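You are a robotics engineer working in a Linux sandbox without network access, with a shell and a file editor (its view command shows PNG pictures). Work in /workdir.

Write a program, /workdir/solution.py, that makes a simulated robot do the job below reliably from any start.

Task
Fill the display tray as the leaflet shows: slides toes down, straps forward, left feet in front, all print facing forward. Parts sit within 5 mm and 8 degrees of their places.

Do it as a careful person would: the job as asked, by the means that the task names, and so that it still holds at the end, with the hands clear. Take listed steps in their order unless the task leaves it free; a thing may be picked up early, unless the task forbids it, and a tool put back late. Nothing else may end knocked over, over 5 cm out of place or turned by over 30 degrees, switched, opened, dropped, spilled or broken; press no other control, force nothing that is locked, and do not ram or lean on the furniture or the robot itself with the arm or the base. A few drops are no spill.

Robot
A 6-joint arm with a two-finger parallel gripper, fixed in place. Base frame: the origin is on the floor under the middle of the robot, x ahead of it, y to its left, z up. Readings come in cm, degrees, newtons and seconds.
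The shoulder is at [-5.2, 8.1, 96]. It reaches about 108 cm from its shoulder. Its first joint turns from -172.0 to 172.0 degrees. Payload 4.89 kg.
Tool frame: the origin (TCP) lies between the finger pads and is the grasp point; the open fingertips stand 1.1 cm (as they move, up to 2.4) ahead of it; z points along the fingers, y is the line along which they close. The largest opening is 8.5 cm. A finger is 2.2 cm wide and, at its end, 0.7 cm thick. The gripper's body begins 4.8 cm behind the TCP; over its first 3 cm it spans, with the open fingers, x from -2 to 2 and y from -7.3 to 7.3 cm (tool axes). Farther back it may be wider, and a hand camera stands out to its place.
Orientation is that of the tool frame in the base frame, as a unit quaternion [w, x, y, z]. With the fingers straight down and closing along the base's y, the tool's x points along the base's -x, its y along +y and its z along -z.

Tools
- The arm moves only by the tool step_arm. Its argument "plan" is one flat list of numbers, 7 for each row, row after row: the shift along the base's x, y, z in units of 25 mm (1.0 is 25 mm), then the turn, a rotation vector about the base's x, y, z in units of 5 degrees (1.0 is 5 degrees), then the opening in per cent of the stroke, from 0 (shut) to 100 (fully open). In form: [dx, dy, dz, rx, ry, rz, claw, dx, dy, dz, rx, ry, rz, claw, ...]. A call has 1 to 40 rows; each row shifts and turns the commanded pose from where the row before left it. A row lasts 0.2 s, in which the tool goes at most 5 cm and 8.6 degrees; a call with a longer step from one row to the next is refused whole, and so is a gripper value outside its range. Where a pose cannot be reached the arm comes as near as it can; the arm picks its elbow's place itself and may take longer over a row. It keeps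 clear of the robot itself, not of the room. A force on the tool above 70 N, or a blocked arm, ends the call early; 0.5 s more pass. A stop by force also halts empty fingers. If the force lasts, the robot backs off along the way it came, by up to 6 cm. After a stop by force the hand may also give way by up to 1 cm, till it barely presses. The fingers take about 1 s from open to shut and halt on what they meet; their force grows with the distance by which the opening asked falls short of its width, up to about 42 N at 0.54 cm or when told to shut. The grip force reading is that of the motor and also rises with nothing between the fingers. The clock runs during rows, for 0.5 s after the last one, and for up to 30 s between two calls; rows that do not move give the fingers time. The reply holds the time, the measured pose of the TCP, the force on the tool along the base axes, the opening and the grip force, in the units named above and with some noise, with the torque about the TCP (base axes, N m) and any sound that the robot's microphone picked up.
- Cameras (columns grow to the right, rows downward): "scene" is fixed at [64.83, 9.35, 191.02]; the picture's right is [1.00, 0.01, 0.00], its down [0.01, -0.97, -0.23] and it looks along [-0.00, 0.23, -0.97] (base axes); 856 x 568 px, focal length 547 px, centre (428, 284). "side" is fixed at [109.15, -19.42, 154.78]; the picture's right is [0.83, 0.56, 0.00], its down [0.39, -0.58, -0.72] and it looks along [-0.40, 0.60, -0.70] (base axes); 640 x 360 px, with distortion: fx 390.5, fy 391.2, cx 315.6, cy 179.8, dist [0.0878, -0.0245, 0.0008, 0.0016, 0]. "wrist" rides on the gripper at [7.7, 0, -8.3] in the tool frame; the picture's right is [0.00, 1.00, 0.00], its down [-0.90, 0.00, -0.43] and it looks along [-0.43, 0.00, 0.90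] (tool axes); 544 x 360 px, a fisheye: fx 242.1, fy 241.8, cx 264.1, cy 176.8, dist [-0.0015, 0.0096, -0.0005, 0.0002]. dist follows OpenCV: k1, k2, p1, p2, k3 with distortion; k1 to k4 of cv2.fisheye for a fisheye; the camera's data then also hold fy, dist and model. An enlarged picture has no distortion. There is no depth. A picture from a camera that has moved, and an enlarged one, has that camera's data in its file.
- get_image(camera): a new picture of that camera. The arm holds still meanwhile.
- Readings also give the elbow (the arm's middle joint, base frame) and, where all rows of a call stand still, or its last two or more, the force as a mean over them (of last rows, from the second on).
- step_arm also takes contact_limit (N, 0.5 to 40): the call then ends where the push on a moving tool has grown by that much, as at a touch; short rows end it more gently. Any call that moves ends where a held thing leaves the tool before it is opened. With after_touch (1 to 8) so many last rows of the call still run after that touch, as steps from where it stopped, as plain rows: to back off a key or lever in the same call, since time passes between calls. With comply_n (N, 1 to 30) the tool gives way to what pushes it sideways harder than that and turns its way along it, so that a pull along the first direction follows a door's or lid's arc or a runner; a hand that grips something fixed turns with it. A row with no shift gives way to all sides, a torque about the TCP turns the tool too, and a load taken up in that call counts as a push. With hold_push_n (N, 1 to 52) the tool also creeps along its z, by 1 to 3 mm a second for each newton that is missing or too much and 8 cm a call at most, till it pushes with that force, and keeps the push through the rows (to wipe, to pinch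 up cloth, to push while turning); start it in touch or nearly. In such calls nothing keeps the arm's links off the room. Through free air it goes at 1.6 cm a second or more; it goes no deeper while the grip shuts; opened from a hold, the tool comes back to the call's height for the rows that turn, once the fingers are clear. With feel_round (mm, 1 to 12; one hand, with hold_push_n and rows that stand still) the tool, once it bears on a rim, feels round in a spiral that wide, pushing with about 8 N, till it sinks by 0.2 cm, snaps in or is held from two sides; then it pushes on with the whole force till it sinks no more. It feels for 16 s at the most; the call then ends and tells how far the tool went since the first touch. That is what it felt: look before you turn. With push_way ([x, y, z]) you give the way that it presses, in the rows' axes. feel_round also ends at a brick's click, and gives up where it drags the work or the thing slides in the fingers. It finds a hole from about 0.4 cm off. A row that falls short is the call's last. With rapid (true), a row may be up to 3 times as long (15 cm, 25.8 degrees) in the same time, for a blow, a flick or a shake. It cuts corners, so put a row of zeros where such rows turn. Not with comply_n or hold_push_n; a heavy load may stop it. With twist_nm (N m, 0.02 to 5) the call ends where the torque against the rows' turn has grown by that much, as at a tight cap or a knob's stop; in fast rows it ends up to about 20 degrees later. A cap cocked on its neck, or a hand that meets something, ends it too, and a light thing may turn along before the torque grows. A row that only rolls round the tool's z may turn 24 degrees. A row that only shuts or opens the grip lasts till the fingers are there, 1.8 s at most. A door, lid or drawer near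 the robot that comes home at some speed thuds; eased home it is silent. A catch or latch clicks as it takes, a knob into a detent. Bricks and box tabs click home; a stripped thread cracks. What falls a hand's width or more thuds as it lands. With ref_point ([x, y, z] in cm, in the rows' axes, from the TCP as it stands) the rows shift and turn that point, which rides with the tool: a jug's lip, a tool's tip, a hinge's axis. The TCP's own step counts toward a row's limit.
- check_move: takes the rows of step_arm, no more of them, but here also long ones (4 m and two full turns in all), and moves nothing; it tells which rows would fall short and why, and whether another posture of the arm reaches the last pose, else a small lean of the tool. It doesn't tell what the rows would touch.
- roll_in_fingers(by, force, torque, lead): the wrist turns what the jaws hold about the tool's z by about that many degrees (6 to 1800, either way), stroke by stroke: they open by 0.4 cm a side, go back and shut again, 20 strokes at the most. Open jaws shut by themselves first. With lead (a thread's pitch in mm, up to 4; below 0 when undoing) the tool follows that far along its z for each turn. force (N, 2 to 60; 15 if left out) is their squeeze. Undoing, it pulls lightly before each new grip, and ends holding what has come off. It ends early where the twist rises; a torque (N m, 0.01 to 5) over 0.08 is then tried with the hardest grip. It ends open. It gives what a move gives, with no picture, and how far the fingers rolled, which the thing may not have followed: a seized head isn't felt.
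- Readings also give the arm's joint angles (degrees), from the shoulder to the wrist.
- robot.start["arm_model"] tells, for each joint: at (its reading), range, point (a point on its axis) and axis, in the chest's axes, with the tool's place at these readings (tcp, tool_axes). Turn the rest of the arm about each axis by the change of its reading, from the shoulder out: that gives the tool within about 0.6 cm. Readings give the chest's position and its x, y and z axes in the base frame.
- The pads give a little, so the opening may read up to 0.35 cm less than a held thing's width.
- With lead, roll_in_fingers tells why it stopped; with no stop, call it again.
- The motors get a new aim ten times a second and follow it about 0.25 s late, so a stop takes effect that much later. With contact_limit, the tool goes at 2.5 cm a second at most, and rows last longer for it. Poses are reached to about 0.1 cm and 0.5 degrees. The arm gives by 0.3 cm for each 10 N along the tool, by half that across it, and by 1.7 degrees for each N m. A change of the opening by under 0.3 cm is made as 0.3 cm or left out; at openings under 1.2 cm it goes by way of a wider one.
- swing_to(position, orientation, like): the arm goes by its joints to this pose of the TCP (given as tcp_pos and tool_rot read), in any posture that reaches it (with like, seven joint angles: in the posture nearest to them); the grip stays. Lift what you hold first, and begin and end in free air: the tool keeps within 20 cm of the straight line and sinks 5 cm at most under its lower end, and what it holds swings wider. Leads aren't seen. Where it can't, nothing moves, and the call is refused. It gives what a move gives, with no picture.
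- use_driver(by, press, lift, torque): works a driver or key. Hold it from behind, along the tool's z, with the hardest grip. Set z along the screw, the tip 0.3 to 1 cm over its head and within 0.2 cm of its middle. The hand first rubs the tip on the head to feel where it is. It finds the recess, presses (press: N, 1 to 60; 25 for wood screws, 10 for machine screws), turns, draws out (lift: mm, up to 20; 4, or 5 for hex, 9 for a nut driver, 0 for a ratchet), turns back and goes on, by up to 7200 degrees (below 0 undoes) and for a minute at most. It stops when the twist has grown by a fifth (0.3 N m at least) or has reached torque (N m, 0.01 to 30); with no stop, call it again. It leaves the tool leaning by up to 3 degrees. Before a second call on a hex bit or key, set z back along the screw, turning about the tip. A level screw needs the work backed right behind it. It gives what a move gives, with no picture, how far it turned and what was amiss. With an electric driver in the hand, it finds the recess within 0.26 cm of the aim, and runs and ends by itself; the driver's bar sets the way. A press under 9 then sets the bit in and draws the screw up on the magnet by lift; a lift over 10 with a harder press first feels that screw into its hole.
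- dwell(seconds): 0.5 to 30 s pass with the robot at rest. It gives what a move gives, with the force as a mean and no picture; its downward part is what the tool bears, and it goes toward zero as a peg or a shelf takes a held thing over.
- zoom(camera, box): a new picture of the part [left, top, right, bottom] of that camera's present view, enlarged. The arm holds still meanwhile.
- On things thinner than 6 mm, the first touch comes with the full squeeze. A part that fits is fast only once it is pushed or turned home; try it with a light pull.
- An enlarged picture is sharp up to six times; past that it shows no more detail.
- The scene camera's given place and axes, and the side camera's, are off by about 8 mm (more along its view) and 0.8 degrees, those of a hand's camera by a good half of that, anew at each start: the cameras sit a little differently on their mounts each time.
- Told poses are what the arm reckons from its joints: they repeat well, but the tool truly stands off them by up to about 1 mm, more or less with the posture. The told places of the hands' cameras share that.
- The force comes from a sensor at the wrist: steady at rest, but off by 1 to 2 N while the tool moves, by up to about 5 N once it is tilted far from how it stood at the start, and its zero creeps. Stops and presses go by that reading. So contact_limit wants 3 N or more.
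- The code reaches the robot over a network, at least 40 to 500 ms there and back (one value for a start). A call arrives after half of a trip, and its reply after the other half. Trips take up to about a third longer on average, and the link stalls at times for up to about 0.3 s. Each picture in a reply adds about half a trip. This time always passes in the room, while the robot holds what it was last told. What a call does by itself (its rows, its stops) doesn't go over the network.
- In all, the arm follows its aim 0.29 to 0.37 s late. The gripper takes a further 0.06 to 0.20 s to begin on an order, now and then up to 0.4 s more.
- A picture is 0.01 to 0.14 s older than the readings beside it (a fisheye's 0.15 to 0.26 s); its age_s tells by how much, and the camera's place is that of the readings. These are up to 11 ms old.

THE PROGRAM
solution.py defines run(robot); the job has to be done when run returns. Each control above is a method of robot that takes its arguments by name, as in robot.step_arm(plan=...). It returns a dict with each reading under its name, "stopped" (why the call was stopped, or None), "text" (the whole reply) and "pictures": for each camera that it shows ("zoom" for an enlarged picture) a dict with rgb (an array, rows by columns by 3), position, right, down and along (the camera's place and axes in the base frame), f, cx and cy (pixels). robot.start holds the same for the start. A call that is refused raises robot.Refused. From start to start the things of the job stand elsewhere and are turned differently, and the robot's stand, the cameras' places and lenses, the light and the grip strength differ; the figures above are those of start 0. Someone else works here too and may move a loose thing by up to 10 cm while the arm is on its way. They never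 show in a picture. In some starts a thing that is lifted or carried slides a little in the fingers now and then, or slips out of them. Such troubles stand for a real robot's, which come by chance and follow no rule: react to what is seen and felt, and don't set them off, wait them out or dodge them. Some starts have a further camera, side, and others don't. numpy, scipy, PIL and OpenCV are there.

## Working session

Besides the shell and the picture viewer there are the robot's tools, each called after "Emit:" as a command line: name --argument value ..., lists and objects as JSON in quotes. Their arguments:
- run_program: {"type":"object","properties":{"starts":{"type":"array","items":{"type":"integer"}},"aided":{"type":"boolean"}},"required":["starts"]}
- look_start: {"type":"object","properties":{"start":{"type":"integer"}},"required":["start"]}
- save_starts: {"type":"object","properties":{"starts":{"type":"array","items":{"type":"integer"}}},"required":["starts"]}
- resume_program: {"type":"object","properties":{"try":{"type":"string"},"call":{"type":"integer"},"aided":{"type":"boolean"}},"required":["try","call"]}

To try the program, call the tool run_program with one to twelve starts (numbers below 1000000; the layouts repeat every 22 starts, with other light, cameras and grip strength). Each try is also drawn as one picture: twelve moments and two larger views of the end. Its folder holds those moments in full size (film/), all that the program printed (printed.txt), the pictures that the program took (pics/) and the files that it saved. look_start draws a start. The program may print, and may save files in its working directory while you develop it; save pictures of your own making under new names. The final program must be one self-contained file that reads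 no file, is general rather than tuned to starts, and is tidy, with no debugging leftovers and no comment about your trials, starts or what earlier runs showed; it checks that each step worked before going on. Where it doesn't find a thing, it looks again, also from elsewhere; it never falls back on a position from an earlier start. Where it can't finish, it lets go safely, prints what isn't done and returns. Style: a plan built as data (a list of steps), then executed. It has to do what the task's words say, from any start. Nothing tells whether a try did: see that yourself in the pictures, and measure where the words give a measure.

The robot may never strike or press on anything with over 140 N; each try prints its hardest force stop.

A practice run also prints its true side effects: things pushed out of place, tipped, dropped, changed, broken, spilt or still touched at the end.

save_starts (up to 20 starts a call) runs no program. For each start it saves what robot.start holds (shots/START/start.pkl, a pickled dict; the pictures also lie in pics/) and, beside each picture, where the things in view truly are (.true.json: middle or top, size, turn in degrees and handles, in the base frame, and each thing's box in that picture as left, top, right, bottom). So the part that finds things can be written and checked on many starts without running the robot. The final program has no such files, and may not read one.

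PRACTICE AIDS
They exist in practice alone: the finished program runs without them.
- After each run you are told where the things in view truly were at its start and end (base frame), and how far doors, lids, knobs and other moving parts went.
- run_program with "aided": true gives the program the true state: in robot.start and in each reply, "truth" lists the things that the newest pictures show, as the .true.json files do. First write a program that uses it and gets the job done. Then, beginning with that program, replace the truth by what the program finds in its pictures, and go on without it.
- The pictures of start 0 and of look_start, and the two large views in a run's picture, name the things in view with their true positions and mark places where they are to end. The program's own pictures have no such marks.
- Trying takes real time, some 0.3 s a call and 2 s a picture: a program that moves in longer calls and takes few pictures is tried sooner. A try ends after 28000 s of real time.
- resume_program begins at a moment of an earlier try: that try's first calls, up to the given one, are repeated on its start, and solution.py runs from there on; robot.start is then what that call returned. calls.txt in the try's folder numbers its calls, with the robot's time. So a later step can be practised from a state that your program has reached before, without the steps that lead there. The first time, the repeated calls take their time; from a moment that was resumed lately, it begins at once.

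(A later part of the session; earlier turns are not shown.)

```bash
cd /workdir && wc -l src/*.py dev/*.py && cat src/a_core.py src/b_vision.py
```

```text
  238 src/a_core.py
  250 src/b_vision.py
  164 src/c_things.py
  100 src/d_cell.py
  369 src/e_job.py
   37 dev/arm2.py
   78 dev/base.py
   28 dev/col.py
   17 dev/col2.py
   25 dev/col3.py
   45 dev/collect.py
    7 dev/ds.py
   22 dev/e1.py
   77 dev/fit0.py
   26 dev/lib.py
   12 dev/mont.py
   27 dev/t1.py
   17 dev/t10.py
   19 dev/t11.py
    8 dev/t2.py
   19 dev/t3.py
   33 dev/t4.py
   21 dev/t5.py
   19 dev/t6.py
   18 dev/t7.py
   22 dev/t8.py
   26 dev/t9.py
   62 dev/wrap.py
    9 dev/zm.py
 1795 total
"""Fill the display tray as the leaflet shows.

The job is the list PLAN at the end of this file. Each step finds its part with the cameras, takes
it, puts it in its place and looks whether it sits there.
Lengths are in cm, angles in degrees, and poses are 4 x 4 matrices in the base frame.
"""
from dataclasses import dataclass, field
from itertools import product

import cv2
import numpy as np
from numpy.linalg import inv, norm
from scipy.ndimage import map_coordinates
from scipy.spatial.transform import Rotation


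class Trouble(Exception):
    """Something did not go as planned."""


# ---------------------------------------------------------------------------------------- poses

X, Y, Z = np.eye(3)


def unit(v):
    return v / np.maximum(norm(v, axis=-1, keepdims=True), 1e-9)


def frame(origin, axes):
    pose = np.eye(4)
    pose[:3, :3], pose[:3, 3] = axes, origin
    return pose


def shift(x=0.0, y=0.0, z=0.0):
    return frame((x, y, z), np.eye(3))


def turn(axis, angle):
    return frame((0, 0, 0), cv2.Rodrigues(np.radians(angle) * np.asarray(axis, float))[0])


def nudge(six):
    """The pose given by a shift and a rotation vector."""
    return shift(*six[:3]) @ turn(six[3:6], 1)


def rotation_vector(pose):
    return Rotation.from_matrix(pose[:3, :3]).as_rotvec(degrees=True)


def apply(pose, points):
    return np.asarray(points, float) @ pose[:3, :3].T + pose[:3, 3]


def at(pose):
    return pose[:3, 3]


def bearing(v):
    return np.degrees(np.arctan2(v[1], v[0]))


def heading(angle):
    return turn(Z, angle)[:3, 0]


def corners(low, high):
    return np.array(list(product(*zip(low, high))), float)


def span(low, high, step):
    return np.linspace(low, high, int(np.ceil((high - low) / step - 1e-6)) + 1)


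def grid(*ranges):
    return np.stack(np.meshgrid(*ranges, indexing="ij"), -1).reshape(-1, len(ranges)).astype(float)


# ------------------------------------------------------------------------------------------ arm

SHOULDER = np.array([6.0, 0.0, 96.0])            # where the first two axes cross
UPPER_ARM, FOREARM, SIDE_STEP, WRIST, HAND = 42.5, 39.2, 13.4, 10.0, 24.21
JOINT_RANGE = np.array([(-168, 168), (-93, 110), (0, 161), (-63, 270), (20, 160), (-173, 173)])
STROKE = 8.51
DOWN = turn(Y, 180)                              # fingers down, closing along y, camera toward -x
CAMERA = np.array([7.7, 0.0, -8.26])             # in the tool frame
CAMERA_TILT = 25.5


def solve_arm(tool):
    """Joint angles for a tool pose, the reach to spare, and the points along the arm."""
    along = tool[:3, 2]
    wrist = at(tool) - HAND * along - SHOULDER
    q1 = bearing(wrist) - np.degrees(np.arcsin(min(1, SIDE_STEP / norm(wrist[:2]))))
    out, side = heading(q1), heading(q1 + 90)
    link = unit(np.cross(along, side))
    knuckle = wrist - WRIST * link
    ahead, up = knuckle @ out, knuckle[2]
    stretch = np.hypot(ahead, up)
    q3 = np.arccos(np.clip((stretch**2 - UPPER_ARM**2 - FOREARM**2) / (2 * UPPER_ARM * FOREARM), -1, 1))
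    q2 = np.arctan2(ahead, up) - np.arctan2(FOREARM * np.sin(q3), UPPER_ARM + FOREARM * np.cos(q3))
    q4 = q2 + q3 - np.arctan2(-link[2], link @ out)
    q5 = np.arccos(along @ side)
    q6 = np.arctan2(np.cross(tool[:3, 0], link) @ along, -link @ tool[:3, 0])
    elbow = UPPER_ARM * (np.sin(q2) * out + np.cos(q2) * Z)
    chain = [elbow, knuckle - (SIDE_STEP - 0.7) * side, knuckle + side, knuckle, wrist, wrist + 10 * along]
    return np.r_[q1, np.degrees([q2, q3, q4, q5, q6])], UPPER_ARM + FOREARM - stretch, SHOULDER + chain


def tool_axes(q):
    return (turn(Z, q[0]) @ turn(Y, q[1] + q[2] - q[3]) @ turn(X, 90 - q[4]) @ DOWN @ turn(Z, q[5]))[:3, :3]


def reachable(tool, spare=0.5):
    q, left, _ = solve_arm(tool)
    return left >= spare and bool(np.all((q >= JOINT_RANGE[:, 0]) & (q <= JOINT_RANGE[:, 1])))


def outward(point):
    return unit((point - SHOULDER) * (1, 1, 0))


def drawn_in(tool, spare=1.0):
    """The pose, moved toward the robot as far as the reach asks."""
    for _ in range(8):
        lack = spare - solve_arm(tool)[1]
        if lack <= 0:
            break
        tool = shift(*outward(at(tool)) * -(lack + 0.05)) @ tool
    return tool


def fingertip(gap):
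    """How far the fingertips stand ahead of the TCP at this opening."""
    return np.sqrt(5.75**2 - (gap / 2 - 0.57) ** 2) - 3.3


def hand_balls(gap):
    """Balls (x, y, z, radius) in the tool frame that cover the gripper and its camera."""
    tip, pad = fingertip(gap), gap / 2
    finger = [(x, pad + 0.35, tip - 0.35, 0.35) for x in (-0.8, 0, 0.8)]
    finger += [(x, pad + 0.6, tip - back, 0.65) for x in (-0.5, 0.5) for back in (1.5, 2.8)]
    finger += [(0, pad + 1.2, tip - 4.2, 1.3), (0, pad + 1.8, tip - 5.6, 1.5)]
    finger += [(x, y, -6.6, 1.6) for x in (-0.5, 0.5) for y in (1.2, 3.3, 4.7 + gap / 9)]
    body = [(0, 0, -9.5, 4.0), (0, 0, -13, 4.2), (4.5, 0, -11.5, 2.2), (8.3, 0, -9.7, 2.7)]
    return np.vstack([finger, np.array(finger) * (1, -1, 1, 1), body])


def distance_to(points, boxes):
    """Each point's distance from the nearest of the boxes (pose, low, high); below 0 inside one."""
    poses, low, high = (np.array(column) for column in zip(*boxes))
    local = (points - poses[:, None, :3, 3]) @ poses[:, :3, :3]
    excess = np.maximum(low[:, None] - local, local - high[:, None])
    return np.min(norm(np.maximum(excess, 0), axis=2) + np.minimum(excess.max(2), 0), axis=0)


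def clearance(tool, balls, boxes):
    """The least distance to the boxes from the arm and from balls that ride on the tool."""
    chain = solve_arm(tool)[2]
    links = np.linspace(chain[:-1], chain[1:], 6).reshape(-1, 3)
    radii = np.r_[balls[:, 3], np.full(len(links), 5.0)]
    return np.min(distance_to(np.vstack([apply(tool, balls[:, :3]), links]), boxes) - radii)


def straight(start, goal, step=4.0, angle=6.0):
    """Poses along the straight line, the goal included."""
    rotation = rotation_vector(goal @ inv(start))
    count = int(max(1, np.ceil(norm(at(goal) - at(start)) / step), np.ceil(norm(rotation) / angle)))
    return [frame(at(start) + t * (at(goal) - at(start)), (turn(rotation, t) @ start)[:3, :3])
            for t in np.arange(1, count + 1) / count]


def sweep_round(start, goal):
    """Poses along an arc round the robot, on which the wrist's joints turn evenly."""
    def polar(tool):
        offset = at(tool) - SHOULDER
        return np.r_[bearing(offset), norm(offset[:2]), offset[2], solve_arm(tool)[0]]

    a, b = polar(start), polar(goal)
    change = abs(b - a)
    turning = change[3] + abs((b - a)[4:7] @ (1, 1, -1)) + change[7] + change[8]
    count = int(max(1, change[0] / 3, norm(change[1:3]) / 3.5, turning / 8) + 1)
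    stations = np.linspace(a, b, count + 1)[1:-1]
    return [drawn_in(frame(SHOULDER + s[1] * heading(s[0]) + s[2] * Z, tool_axes(s[3:]))) for s in stations] + [goal]


class Arm:
    """Moves the tool and keeps the newest readings."""

    def __init__(self, robot):
        self.robot = robot
        self._read(robot.start)
        self.aim = self.pose
        self.gap = min(self.width, STROKE)

    def _read(self, reply):
        w, x, y, z = reply["tool_rot"]
        self.pose = frame(reply["tcp_pos"], Rotation.from_quat([x, y, z, w]).as_matrix())
        self.width = reply["width"]
        self.force = np.array(reply.get("mean force", reply["wrist_force"]), float)
        self.stopped = reply["stopped"]

    def follow(self, poses, rest=0, touch=None):
        """Go through the poses. Returns False if a touch, or anything else, ended the move early."""
        rows, last = [], self.aim
        for pose in poses:
            for part in straight(last, pose, 4.8, 8.4):
                rows.append((np.r_[(at(part) - at(last)) / 2.5, rotation_vector(part @ inv(last)) / 5], part))
                last = part
        rows += [(np.zeros(6), last)] * rest
        options = {"contact_limit": float(touch)} if touch else {}
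        for first in range(0, len(rows), 40):
            batch = rows[first:first + 40]
            plan = [float(value) for row, _ in batch for value in (*row, 100 * self.gap / STROKE)]
            self._read(self.robot.step_arm(plan=plan, **options))
            self.aim = batch[-1][1]
            if self.stopped or norm(at(self.pose) - at(self.aim)) > 0.6:
                self.aim = self.pose
                return False
        return True

    def move(self, goal, step=3.0, rest=0, touch=None):
        return self.follow(straight(self.aim, goal, step), rest, touch)

    def settle(self, goal):
        """Go to a pose close by, and take out the error that the readings show."""
        self.move(goal, rest=2)
        for _ in range(3):
            if norm(at(self.pose) - at(goal)) < 0.035 and norm(rotation_vector(goal @ inv(self.pose))) < 0.25:
                break
            self.move(goal @ inv(self.pose) @ self.aim, rest=2)

    def grip(self, gap):
        self.gap = float(np.clip(gap, 0, STROKE))
        self.follow([], rest=3)
        return self.width


# --------------------------------------------------------------------------------------- vision

# Limits of sqrt(red) - sqrt(green) and of sqrt(blue) - sqrt(green), with the wood as white balance.
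COLOURS = {
    "blue": [(-9, -0.4, 0.6, 9)], "pink": [(1.3, 4.0, -0.6, 1.05)], "green": [(-9, -0.2, -9, -1.1)],
    "orange": [(2.15, 4.4, -9, -1.8), (0.6, 4.4, -9, -2.85)], "purple": [(0.25, 2.1, 1.05, 9)],
    "red": [(3.7, 12, -2.3, 1.0)], "wood": [(0.65, 2.35, -2.9, -0.95)], "grey": [(-0.45, 0.95, -1.2, 0.45)],
}
WOOD_TINT = np.array([0.27, 0.0, -0.40])         # log of red, green and blue over green


@dataclass
class Camera:
    """What is learnt about a camera: the error of its mount, and its white balance."""
    error: np.ndarray = field(default_factory=lambda: np.zeros(6))
    gain: np.ndarray = field(default_factory=lambda: np.ones(3, np.float32))

    def balance(self, views):
        pixels = np.log(np.vstack([view.rgb[::3, ::3].reshape(-1, 3) for view in views]) + 4)
        tint = pixels - pixels[:, [1]]
        wood = tint[np.all(abs(tint - WOOD_TINT) < (0.2, 1, 0.22), axis=1)]
        if len(wood) > 500:
            self.gain = np.exp(WOOD_TINT - np.median(wood, axis=0)).astype(np.float32)


class View:
    """An undistorted picture with its camera's pose. A picture from the hand also has the tool's."""

    def __init__(self, picture, camera, tool=None, gap=None):
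        self.rgb = cv2.GaussianBlur(picture["rgb"].astype(np.float32), (0, 0), 0.7)
        self.focal, self.centre = picture["f"], np.array([picture["cx"], picture["cy"]]) - 0.5
        axes = Rotation.from_matrix(np.array([picture[k] for k in ("right", "down", "along")]).T).as_matrix()
        self.told = frame(picture["position"] if tool is None else apply(tool, CAMERA), axes)
        self.camera, self.tool, self._channels = camera, tool, {}
        self.free = np.ones(self.rgb.shape[:2], np.uint8)
        if tool is not None:
            self._mask_hand(gap)

    @property
    def pose(self):
        return self.told @ nudge(self.camera.error)

    def pixels(self, local):
        """Where points, given in the camera's frame, lie in the picture."""
        return self.focal * local[..., :2] / np.maximum(local[..., 2:], 0.5) + self.centre

    def _mask_hand(self, gap):
        tip, pad = fingertip(gap), gap / 2
        finger = [corners((-1.1, pad, tip - 3.8), (1.1, pad + 0.9, tip)),
                  np.vstack([corners((-1.4, pad + 0.2, tip - 3.2), (1.4, pad + 1.7, tip - 3.2)),
                             corners((-2, min(pad, 1), -6), (2, 6.6, -6))])]
        for part in finger + [part * (1, -1, 1) for part in finger] + [corners((-3, -4.5, -8), (3, 4.5, -4.4))]:
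            shape = self.pixels(apply(inv(self.pose) @ self.tool, part))
            cv2.fillConvexPoly(self.free, cv2.convexHull(np.round(shape).astype(np.int32)), 0)

    def channel(self, name):
        """A picture of one quality: how well a colour is met, brightness, thin bright lines or all hues."""
        if name not in self._channels:
            root = np.sqrt(self.rgb * self.camera.gain)
            red, green, blue = np.moveaxis(root, 2, 0)
            if name in COLOURS:
                a, b = red - green, blue - green
                inside = [np.min([a - a0, a1 - a, b - b0, b1 - b], axis=0) for a0, a1, b0, b1 in COLOURS[name]]
                image = np.clip(0.5 + np.max(inside, axis=0) / 0.7, 0, 1)
            elif name == "bright":
                image = root.mean(2) / 1.5
            elif name == "rim":
                image = np.maximum(blue - 0.7 * red, 1.5) / 1.2
            elif name == "line":
                size = 2 * int(0.5 * self.focal / (at(self.pose)[2] - TABLE - 8)) + 3
                hill = cv2.morphologyEx(self.channel("bright"), cv2.MORPH_TOPHAT, np.ones((size, size)))
                image = np.tanh(2.5 * hill) * self.channel("wood")
            else:
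                image = np.dstack([root.mean(2) / 1.5, (red - green) / 1.5, (blue - green) / 1.5])
            self._channels[name] = np.ascontiguousarray(image, np.float32)
        return self._channels[name]

    def sample(self, name, points):
        """The channel at points of the room; NaN where they are out of sight."""
        where = self.pixels(apply(inv(self.pose), points))[:, ::-1].T
        values = map_coordinates(self.channel(name), where, order=1)
        return np.where(map_coordinates(self.free, where, order=0) > 0, values, np.nan)

    def flattened(self, image, plane, half, step):
        """The image laid onto a plane, as a square map round the plane's origin, with rows along y."""
        local = inv(self.pose) @ plane @ shift(-half * step, -half * step)
        lens = np.array([[self.focal, 0, self.centre[0]], [0, self.focal, self.centre[1]], [0, 0, 1]])
        mapping = lens @ np.c_[local[:3, :2] * step, at(local)]
        size = 2 * half + 1
        flat = cv2.warpPerspective(image, mapping, (size, size), flags=cv2.INTER_LINEAR | cv2.WARP_INVERSE_MAP)
        return flat * (np.add.outer(np.arange(size) * mapping[2, 1], np.arange(size) * mapping[2, 0]) > -mapping[2, 2])


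def seen_share(views, name, points):
    """The mean of a channel over the points that the views show; 0 if they show none."""
    values = np.concatenate([view.sample(name, points) for view in views])
    return float(np.nanmean(values)) if np.isfinite(values).any() else 0.0


def plan_view(views, name, plane, half, step):
    """The mean of the views' channel on a plane, and how many of them show each spot."""
    total = sum(view.flattened(view.channel(name) * view.free, plane, half, step) for view in views)
    count = sum(view.flattened(view.free.astype(np.float32), plane, half, step) for view in views)
    return total / np.maximum(count, 1), count


def scan(views, pattern, centre, radius, yaws, step, count=1):
    """The best (score, pose) on the table for a pattern of level patches.

    A patch is (channel, height, x0, x1, y0, y1, weight), and adds its weighted mean to the score.
    """
    inner = int(radius / step)
    half = inner + int(max(np.hypot(max(map(abs, p[2:4])), max(map(abs, p[4:6]))) for p in pattern) / step) + 2
    maps = {key: plan_view(views, key[0], shift(centre[0], centre[1], TABLE + key[1]), half, step)[0]
            for key in {patch[:2] for patch in pattern}}
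    found = []
    for yaw in yaws:
        spin = cv2.getRotationMatrix2D((half, half), float(yaw), 1)
        sums = {key: cv2.integral(cv2.warpAffine(image, spin, image.shape), sdepth=cv2.CV_32F)
                for key, image in maps.items()}
        score = np.zeros((2 * inner + 1,) * 2, np.float32)
        for patch in pattern:
            x0, x1, y0, y1 = (half - inner + round(v / step) + k for v, k in zip(patch[2:6], (0, 1, 0, 1)))
            a, b, c, d = (sums[patch[:2]][y:y + len(score), x:x + len(score)] for y in (y0, y1) for x in (x0, x1))
            score += (d - b - c + a) * (patch[6] / ((x1 - x0) * (y1 - y0)))
        for _ in range(count):
            _, best, _, spot = cv2.minMaxLoc(score)
            offset = (np.array(spot) - inner) * step
            found.append((best, shift(centre[0], centre[1], TABLE) @ turn(Z, yaw) @ shift(*offset)))
            cv2.circle(score, spot, int(3 / step), -9, -1)
    kept = []
    for best, pose in sorted(found, key=lambda item: -item[0]):
        if all(norm(at(pose) - at(other)) > 3 for _, other in kept):
            kept.append((best, pose))
    return kept[:count]


def edge(start, end, out, step=0.4):
    """Marks along a straight edge: rows of a point, the edge's way and the way out of the thing."""
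    start, end = np.array(start, float), np.array(end, float)
    count = max(2, round(norm(end - start) / step))
    points = start + (np.arange(count)[:, None] + 0.5) / count * (end - start)
    return np.c_[points, np.tile(np.r_[unit(end - start), out], (count, 1))]


def strip(start, end, across, width=0.3, step=0.4):
    """Marks along both sides of a narrow face."""
    return np.vstack([edge(start + side * across * width / 2, end + side * across * width / 2, side * across, step)
                      for side in (-1, 1)])


def outline(parts, eye, step=0.3):
    """Marks along the outline of a union of convex parts, as seen from eye."""
    ahead = unit(np.vstack(parts).mean(0) - eye)
    first = unit(np.cross(ahead, np.eye(3)[np.argmin(abs(ahead))]))
    axes = np.c_[first, np.cross(ahead, first), ahead]

    def flat(points):
        local = (points - eye) @ axes
        return local[:, :2] / np.maximum(local[:, 2:], 0.5)

    rings = [part[cv2.convexHull(flat(part).astype(np.float32), returnPoints=False)[:, 0]] for part in parts]
    marks = []
    for ring in rings:
        sides = np.roll(ring, -1, 0) - ring
        ends = np.cumsum(norm(np.cross(sides, unit(ring - eye)), axis=1))
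        starts, along = np.r_[0, ends[:-1]], np.arange(step / 2, ends[-1], step)
        k = np.searchsorted(ends, along)
        points = ring[k] + sides[k] * ((along - starts[k]) / (ends[k] - starts[k]))[:, None]
        out = unit(np.cross(sides[k], points - eye))
        probes, clear = flat(points + 0.05 * out), np.ones(len(k), bool)
        for other in rings:
            shape = flat(other)
            way, offset = np.roll(shape, -1, 0) - shape, probes[:, None] - shape
            clear &= np.any(way[:, 0] * offset[..., 1] - way[:, 1] * offset[..., 0] < 0, axis=1)
        marks.append(np.c_[points, unit(sides[k]), out][clear])
    return np.vstack(marks)


def find_edges(view, name, local, marks, reach):
    """Look across each mark for a drop of the channel (for "hues": any change) within reach.

    Returns, for the marks in sight, their points, the edges' pixels, the normals, the pixels per cm
    and whether an edge was found.
    """
    points = apply(local, marks[:, :3])
    spot = view.pixels(points)
    way = unit(view.pixels(points + 0.02 * marks[:, 3:6] @ local[:3, :3].T) - spot)
    normal = way[:, ::-1] * (-1, 1)
    outer = view.pixels(points + 0.02 * marks[:, 6:9] @ local[:3, :3].T) - spot
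    normal *= np.where(np.sum(outer * normal, axis=1, keepdims=True) < 0, -1, 1)
    shown = (points[:, 2] > 3) & (map_coordinates(view.free, spot[:, ::-1].T, order=0) > 0)
    points, spot, way, normal = points[shown], spot[shown], way[shown], normal[shown]
    scale = view.focal / points[:, 2]
    if not len(points):
        return marks[shown, :3], spot, normal, scale, scale > 0
    ticks = np.arange(-12, 13)
    pitch = np.maximum(reach * scale, 2.5) / 9
    lines = (spot[:, None] + (pitch[:, None] * ticks)[..., None] * normal[:, None]).astype(np.float32)
    profile = sum(cv2.remap(view.channel(name), lines + np.float32(k * way[:, None]), None, cv2.INTER_LINEAR,
                            borderMode=cv2.BORDER_REPLICATE) for k in (-2, -1, 0, 1, 2)) / 5
    drop = profile[:, :-4] - profile[:, 4:]
    drop = norm(drop, axis=2) if drop.ndim == 3 else drop
    peak = (drop[:, 1:-1] >= drop[:, :-2]) & (drop[:, 1:-1] > drop[:, 2:])
    k = np.argmax(np.sqrt(np.maximum(drop[:, 1:-1], 0)) * peak * np.exp(-0.5 * (ticks[3:-3] / 8) ** 2), axis=1)
    before, top, after = (drop[np.arange(len(k)), k + j] for j in range(3))
    offset = ticks[3:-3][k] + np.clip(0.5 * (before - after) / np.minimum(before - 2 * top + after, -1e-6), -1, 1)
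    found = peak[np.arange(len(k)), k] & (top > 0.1)
    return marks[shown, :3], spot + (offset * pitch)[:, None] * normal, normal, scale, found


def adjust(views, cues, placing, spread, reaches):
    """Vary numbers, from 0 and within their spread, till a model's edges lie on those in the views.

    placing(numbers, view) gives the model's pose in the camera's frame, and cues(eye) its pairs of
    channel and marks. Returns the numbers, and the share of the marks that then lie on an edge.
    """
    spread = np.array(spread, float)
    numbers, loose = np.zeros(len(spread)), np.flatnonzero(spread)
    for reach in reaches:
        groups = []
        for view in views:
            local = placing(numbers, view)
            rows = [find_edges(view, name, local, marks, reach) for name, marks in cues(at(inv(local)))]
            groups.append([np.concatenate(column) for column in zip(*rows)])
        scale, found = (np.concatenate([group[k] for group in groups]) for k in (3, 4))

        def misses(values):
            return np.concatenate([np.sum((view.pixels(apply(placing(values, view), points)) - edges) * normal, axis=1)
                                   for view, (points, edges, normal, _, _) in zip(views, groups)])

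        miss = misses(numbers)
        slope = np.array([(misses(numbers + 1e-3 * np.eye(len(spread))[k]) - miss) / 1e-3 for k in loose]).T
        width, change = np.maximum(0.45 * reach * scale, 1.0), np.zeros(len(loose))
        for _ in range(4):
            weight = found / (1 + ((miss + slope @ change) / width) ** 2) ** 2 / (2 * width) ** 2
            stiffness = slope.T @ (slope * weight[:, None]) + np.diag(spread[loose] ** -2)
            change = -np.linalg.solve(stiffness, slope.T @ (weight * miss) + numbers[loose] / spread[loose] ** 2)
        numbers[loose] += change
    close = found & (abs(miss + slope @ change) < np.maximum(0.08 * scale, 1.0))
    return numbers, close.sum() / max(len(close), 30)


def fit(views, cues, pose, spread, reaches=(0.8, 0.5, 0.3, 0.2, 0.12, 0.12), held=False):
    """Refine the pose of a thing, in the room or (held) in the tool's frame. Also gives the share that fits."""
    start = {view: inv(view.pose) @ (view.tool @ pose if held else pose) for view in views}
    numbers, share = adjust(views, cues, lambda values, view: start[view] @ nudge(values), spread, reaches)
    return pose @ nudge(numbers), share
```

```bash
cd /workdir && cat src/c_things.py src/d_cell.py
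```

```text
# --------------------------------------------------------------------------------------- things

TABLE = 74.0
ON_TABLE = (3, 3, 0, 0, 0, 15)                   # spread of a pose that only slides and turns

# The tray's origin lies on the table under its middle, with x to the right and y to the rear.
TRAY_X, TRAY_Y, WALL, RIM, BACK_RIM, FLOOR = 13.75, 6.1, 0.3, 10.1, 11.3, 0.4
TRAY_PARTS = [corners((-TRAY_X, -TRAY_Y, 0), (TRAY_X, TRAY_Y, RIM)),
              corners((WALL - TRAY_X, TRAY_Y - WALL, 0), (TRAY_X - WALL, TRAY_Y, BACK_RIM))]
TRAY_RIM = np.vstack(
    [strip(np.array([-13, y, z]), np.array([13, y, z]), Y) for y, z in ((-5.95, RIM), (5.25, RIM), (5.95, BACK_RIM))]
    + [strip(np.array([x, -5.6, RIM]), np.array([x, 4.9, RIM]), X, step=0.25) for x in (-13.6, 13.6)])
TRAY_PATTERN = [("blue", RIM, -13.5, 13.5, -5.9, 5.9, 0.5), ("blue", 1, -13.5, 13.5, -5.9, 5.9, 0.5)]
TRAY_PATTERN += [("blue", z, *side, -0.1) for z in (1, RIM) for side in
                 ((-15.5, -14.2, -6, 6), (14.2, 15.5, -6, 6), (-13, 13, -8, -6.6), (-13, 13, 7.2, 8.5))]


def tray_outline(eye):
    return [("blue", outline(TRAY_PARTS, eye, 0.5))]


def tray_rim(eye):
    return [("rim", TRAY_RIM)]


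# A slide's origin lies under its middle, with y toward the toe. Rows of a right sole: y, left and right side.
SOLE = np.array([(-7.43, -0.4, 0.4), (-7.2, -1.1, 1.05), (-6.9, -1.55, 1.5), (-6.5, -1.85, 1.8), (-6, -2.05, 2.0),
                 (-5, -2.2, 2.17), (-3, -2.2, 2.2), (-1.3, -2.33, 2.33), (0, -2.55, 2.5), (2, -2.9, 2.78),
                 (3.5, -2.97, 2.8), (5, -2.9, 2.6), (6, -2.62, 2.22), (6.5, -2.35, 1.9), (7, -1.85, 1.4),
                 (7.28, -1.35, 0.9), (7.45, -0.65, 0.25)])


def slide_parts(foot):
    """The heel, the forefoot and the strap as convex parts."""
    rim = np.vstack([SOLE[:, [2, 0]], SOLE[::-1, [1, 0]]])
    inward = unit(np.roll(rim, -1, 0) - np.roll(rim, 1, 0))[:, ::-1] * (-1, 1)
    spring = 0.055 * np.maximum(rim[:, 1] - 4.3, 0) ** 2
    rings = np.array([np.c_[rim + inset * inward, z + spring] for z, inset in
                      ((0.05, 0.6), (0.45, 0.22), (0.9, 0.02), (1.35, 0), (1.7, 0.13), (1.95, 0.4))])
    arc = np.radians(np.arange(0, 181, 15))
    rise = np.sin(arc) ** 0.8
    strap = np.vstack([np.c_[x + half * np.cos(arc), y + lean * rise, 1.6 + (top - 1.6) * rise] for x, half, y, lean, top in
                       ((0, 2.38, -1.3, 0.45, 4.72), (-0.08, 2.78, 4.1, -0.35, 3.55))])
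    parts = [rings[:, rim[:, 1] <= -3].reshape(-1, 3), rings[:, abs(rim[:, 1] + 2) < 1.1].reshape(-1, 3),
             rings[:, rim[:, 1] > -2].reshape(-1, 3), strap]
    return [part * (1 if foot == "right" else -1, 1, 1) for part in parts]


SLIDE_PARTS = {foot: slide_parts(foot) for foot in ("left", "right")}


def slide_pattern(colour):
    inside = [(-1.8, 1.8, -7, -1.5, 0.45), (-2.4, 2.4, -1.5, 6.5, 0.55)]
    outside = [(-3.6, -2.8, -7, -2), (2.8, 3.6, -7, -2), (-4.4, -3.6, 0, 7), (3.6, 4.4, 0, 7), (-2, 2, -9, -8),
               (-2, 2, 8, 9)]
    return [(colour, 1.7, *patch) for patch in inside] + [(colour, 1.7, *patch, -0.12) for patch in outside]


def slide_cues(colour, foot):
    return lambda eye: [(colour, outline(SLIDE_PARTS[foot], eye))]


def read_foot(view, pose):
    """How well the print on a slide's heel matches each of the two words."""
    def sharpened(image):
        return image - cv2.GaussianBlur(image, (0, 0), 4)

    heel = sharpened(view.flattened(view.channel("bright"), pose @ shift(0, -5.8, 1.4), 50, 0.04)[::-1])
    match = {}
    for foot, size in (("left", (56, 16)), ("right", (57, 13))):
        word = cv2.putText(np.zeros((120, 500), np.uint8), foot.upper(), (20, 100), cv2.FONT_HERSHEY_SIMPLEX, 3, 255, 11)
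        x, y, w, h = cv2.boundingRect(word)
        word = cv2.resize(word[y:y + h, x:x + w].astype(np.float32), size, interpolation=cv2.INTER_AREA)
        word = -cv2.GaussianBlur(np.pad(word, ((1, 1), (0, 0))), (0, 0), 0.8)[:, 7:-7]
        match[foot] = cv2.matchTemplate(heel[32:70, 18:83], sharpened(word), cv2.TM_CCOEFF_NORMED).max()
    return match


# Cards, clips and the star stand upright: the origin is the middle of the top edge, x runs along it
# and the print faces -y.
LONG, SHORT, HEADER = 13.4, 5.4, 13.3            # half lengths
DIVIDER_HEIGHT, HEADER_HEIGHT, STAND = 9.5, 16.55, 0.5
COLUMN, RACK_PITCH, DIVIDER_Y = 6.8, 3.5, -0.35


def card_ends(half, eye, top, bottom):
    """Marks along the upright edges of a card, between two heights."""
    marks = outline([corners((-half, -0.15, bottom), (half, 0.15, top))], eye, 0.15)
    return marks[(marks[:, 2] > bottom + 0.01) & (abs(marks[:, 0]) > half - 0.01)]


def divider_cues(half, depth=7.0):
    top = strip(-X * (half - 0.2), X * (half - 0.2), Y)

    def cues(eye):
        marks = [card_ends(half, eye, 0, -depth)]
        if half == LONG and abs(eye[1]) > 6:
            marks += [strip(np.array([x, 0, -1.0]), np.array([x, 0, -3.5]), X, 0.34, 0.3) for x in (-COLUMN, 0, COLUMN)]
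        return [("bright", top), ("hues", np.vstack(marks))]
    return cues


def divider_pattern(half, rows=(0,)):
    height, share = STAND + DIVIDER_HEIGHT, 1 / len(rows)
    patches = [(-half, half, -0.1, 0.1, 1), (-half, half, -0.7, -0.4, -0.5), (-half, half, 0.4, 0.7, -0.5),
               (-half - 2, -half - 0.4, -0.1, 0.1, -0.15), (half + 0.4, half + 2, -0.1, 0.1, -0.15)]
    return [("line", height, x0, x1, y + y0, y + y1, weight * share) for y in rows for x0, x1, y0, y1, weight in patches]


HEADER_PATTERN = [("red", 14.2, -6, 6, -0.3, 0.3, 1.2), ("blue", 5.5, -12.5, 12.5, -0.3, 0.3, 0.2),
                  ("blue", 7.2, -12.5, 12.5, -0.3, 0.3, 0.3)]
HEADER_PATTERN += [("grey", z, -12.5, 12.5, -0.2, 0.2, 0.2) for z in (9.9, 12.3, 16.3)]
HEADER_PATTERN += [(name, z, x - 0.5, x + 0.5, -0.3, 0.3, weight) for side in (-1, 1) for name, z, x, weight in
                   (("blue", 7.2, side * 12.4, 0.1), ("blue", 7.2, side * 14, -0.1), ("red", 14.2, side * 8.3, -0.3))]


def wave(height, swing, crest, period):
    x = np.arange(-12.8, 13, 0.4)
    points = np.c_[x, np.full_like(x, -0.15), height + swing * np.cos(2 * np.pi * (x - crest) / period)]
    way = unit(np.gradient(points, axis=0))
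    return np.c_[points, way, np.cross(way, Y)]


HEADER_TOP = strip(-X * 11.8, X * 11.8, Y)
HEADER_WAVES = np.vstack([wave(-8.15, 0.4, 2.2, 8.87), wave(-9.7, 0.3, 5.0, 6.65)])
HEADER_LOGO = np.vstack([edge((-6.6, -0.15, -1.9), (-6.6, -0.15, -4), -X, 0.15),
                         edge((6.65, -0.15, -2.9), (6.65, -0.15, -4), X, 0.15)])


def header_cues(eye):
    sides = card_ends(HEADER, eye, -1.3, -10.5)
    cues = [("hues", np.vstack([HEADER_TOP, sides[sides[:, 2] < -1.4]]))]
    return cues + ([("hues", HEADER_WAVES), ("red", HEADER_LOGO)] if eye[1] < -4 else [])


# The origin of a clip, and of the star, is the top of the block that joins its legs.
CLIP_HALF, CLIP_BLOCK, CLIP_ON_RAIL, STAR_MIDDLE, STAR_RADIUS = 1.8, 0.4, 4.6, 1.85, 2.25


def clip_body(half):
    return np.array([(x, y, z) for x in (-half, half) for y, z in ((-0.35, 0), (0.35, 0), (0.35, -2.2), (-0.35, -3))])


STAR_PARTS = [clip_body(1.0)] + [
    np.array([(r * np.sin(np.radians(a)), y, STAR_MIDDLE + r * np.cos(np.radians(a))) for y in (-0.15, 0.15)
              for r, a in ((0, 0), (1.75, k - 18), (STAR_RADIUS, k), (1.75, k + 18))]) for k in range(0, 360, 36)]


def clip_cues(colour):
    parts = STAR_PARTS if colour == "red" else [clip_body(CLIP_HALF)]
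    return lambda eye: [(colour, outline(parts, eye, 0.12))]


def clip_pattern(colour, top):
    half = 1.0 if colour == "red" else CLIP_HALF
    pattern = [(top - 0.3, 0.2 - half, half - 0.2, -0.2, 0.2, 0.5), (top - 2.4, 0.2 - half, half - 0.2, -0.4, -0.2, 0.5),
               (top - 4, -half, half, -0.9, -0.4, -0.3)]
    pattern += [(top - 1.5, x - 0.5, x + 0.5, -0.3, 0.1, -0.25) for x in (-half - 0.9, half + 0.9)]
    if colour == "red":
        pattern += [(top + 3.0, -1, 1, -0.1, 0.1, 0.3), (top + 0.8, -1.5, 1.5, -0.1, 0.1, 0.3)]
    pattern += [(top + (4.6 if colour == "red" else 0), -half, half, 0.9, 1.8, -0.3)]
    return [(colour, *patch) for patch in pattern]


# ------------------------------------------------------------------------------ moving and looking

class Cell:
    """The arm, its cameras and what is known to stand round it."""

    def __init__(self, robot):
        self.robot, self.arm = robot, Arm(robot)
        self.wrist, self.overhead = Camera(), Camera()
        self.boxes = {}                          # name -> boxes that the arm keeps off
        self.load = np.zeros((0, 4))             # balls round the held thing, in the tool frame

    def stands(self, name, pose, *bounds):
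        self.boxes[name] = [(pose, np.array(low, float), np.array(high, float)) for low, high in bounds]

    def obstacles(self, *but):
        return [box for name, boxes in self.boxes.items() if name not in but for box in boxes]

    def room(self, tool, gap, *but):
        """How far the empty hand and the arm are, at this pose, from all but the named things."""
        return clearance(tool, hand_balls(gap), self.obstacles(*but)) if reachable(tool) else -99

    def travel(self, goal, gap=None):
        """Go to a pose over whatever stands in between."""
        arm = self.arm
        arm.gap = arm.gap if gap is None else gap
        balls = np.vstack([hand_balls(max(arm.gap, min(arm.width, STROKE))), self.load])
        boxes = self.obstacles() + [(shift(z=TABLE), np.array([-200, -200, -9]), np.array([200, 200, 0]))]
        start = arm.aim
        wanted = min(3.0, clearance(start, balls, boxes), clearance(goal, balls, boxes)) - 0.1
        routes = []
        for level in range(0 if norm(at(goal) - at(start)) < 12 else 18, 50, 6):
            up, down = ([pose] + [drawn_in(shift(z=rise) @ pose)
                                  for rise in span(0, max(0, TABLE + level - at(pose)[2]), 3.5)[1:]]
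                        for pose in (start, goal))
            route = up[1:] + sweep_round(up[-1], down[-1]) + down[-2::-1]
            routes.append((min(clearance(pose, balls, boxes) for pose in route), route))
            if routes[-1][0] >= wanted:
                break
        if not arm.follow(max(routes, key=lambda item: item[0])[1], rest=2):
            raise Trouble(f"the arm did not get through ({arm.stopped})")

    def snap(self, target, radius):
        """A picture from the hand of a point's surroundings."""
        local = apply(inv(self.arm.pose @ shift(*CAMERA) @ turn(Y, -CAMERA_TILT) @ turn(Z, 90)), target)
        lens = self.robot.start["pictures"]["wrist"]
        size = np.array(lens["rgb"].shape[1::-1])
        half = np.clip(lens["f"] * np.arctan(radius / norm(local)), 45, size[1] / 2 - 1)
        spot = (lens["cx"], lens["cy"]) + lens["f"] * np.arctan2(norm(local[:2]), local[2]) * unit(local[:2])
        spot = np.clip(spot, half, size - half)
        reply = self.robot.zoom(camera="wrist", box=[float(v) for v in (*(spot - half), *(spot + half))])
        return View(reply["pictures"]["zoom"], self.wrist, self.arm.pose, self.arm.width)

    def look(self, target, azimuth, pitch, distance, radius, roll=0.0):
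        """Point the hand's camera at a target along an azimuth, pitch away from straight down."""
        place = target + distance * apply(turn(Z, azimuth) @ turn(Y, -pitch), Z)
        for _ in range(60):
            ahead, back = unit(target - place), -heading(azimuth + roll)
            back = unit(back - ahead * (back @ ahead))
            tool = frame(place, np.c_[back, np.cross(ahead, back), ahead]) @ turn(Y, 13) @ shift(*-CAMERA)
            if solve_arm(tool)[1] < 1:
                place = place - outward(place)
            elif not reachable(tool):
                azimuth += 10 if solve_arm(tool)[0][5] > 0 else -10
                place = place + outward(place)
            elif self.room(tool, STROKE) < 3:
                place = place + 1.5 * Z
            else:
                self.travel(tool, STROKE)
                return self.snap(target, radius)
        raise Trouble("there is no place to look from")

    def look_down(self, target, distance, radius):
        return self.look(target, bearing(outward(target)), 8, distance, radius)

    def look_overhead(self):
        rows, columns = self.robot.start["pictures"]["scene"]["rgb"].shape[:2]
        view = View(self.robot.zoom(camera="scene", box=[0, 0, columns, rows])["pictures"]["zoom"], self.overhead)
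        self.overhead.balance([view])
        return view

    def lower(self, goal, limit=5.0):
        """Go down to a pose, or till the hand meets something. Returns the height that is left."""
        self.arm.move(goal, step=0.5, touch=limit)
        return at(self.arm.pose)[2] - at(goal)[2]

    def rise(self, height, step=2.0):
        self.arm.follow([drawn_in(pose, 0.4) for pose in straight(self.arm.aim, shift(z=height) @ self.arm.aim, step)])

    def hold(self, name, grip, low, high):
        """Note that a thing with these bounds now rides on the tool."""
        self.boxes.pop(name, None)
        points = grid(*(span(a, b, 3.0) for a, b in zip(low, high)))
        self.load = np.c_[apply(inv(grip), points), np.full(len(points), 0.3)]

    def let_go(self, gap, height):
        self.arm.grip(gap)
        self.load = np.zeros((0, 4))
        self.rise(height)
```

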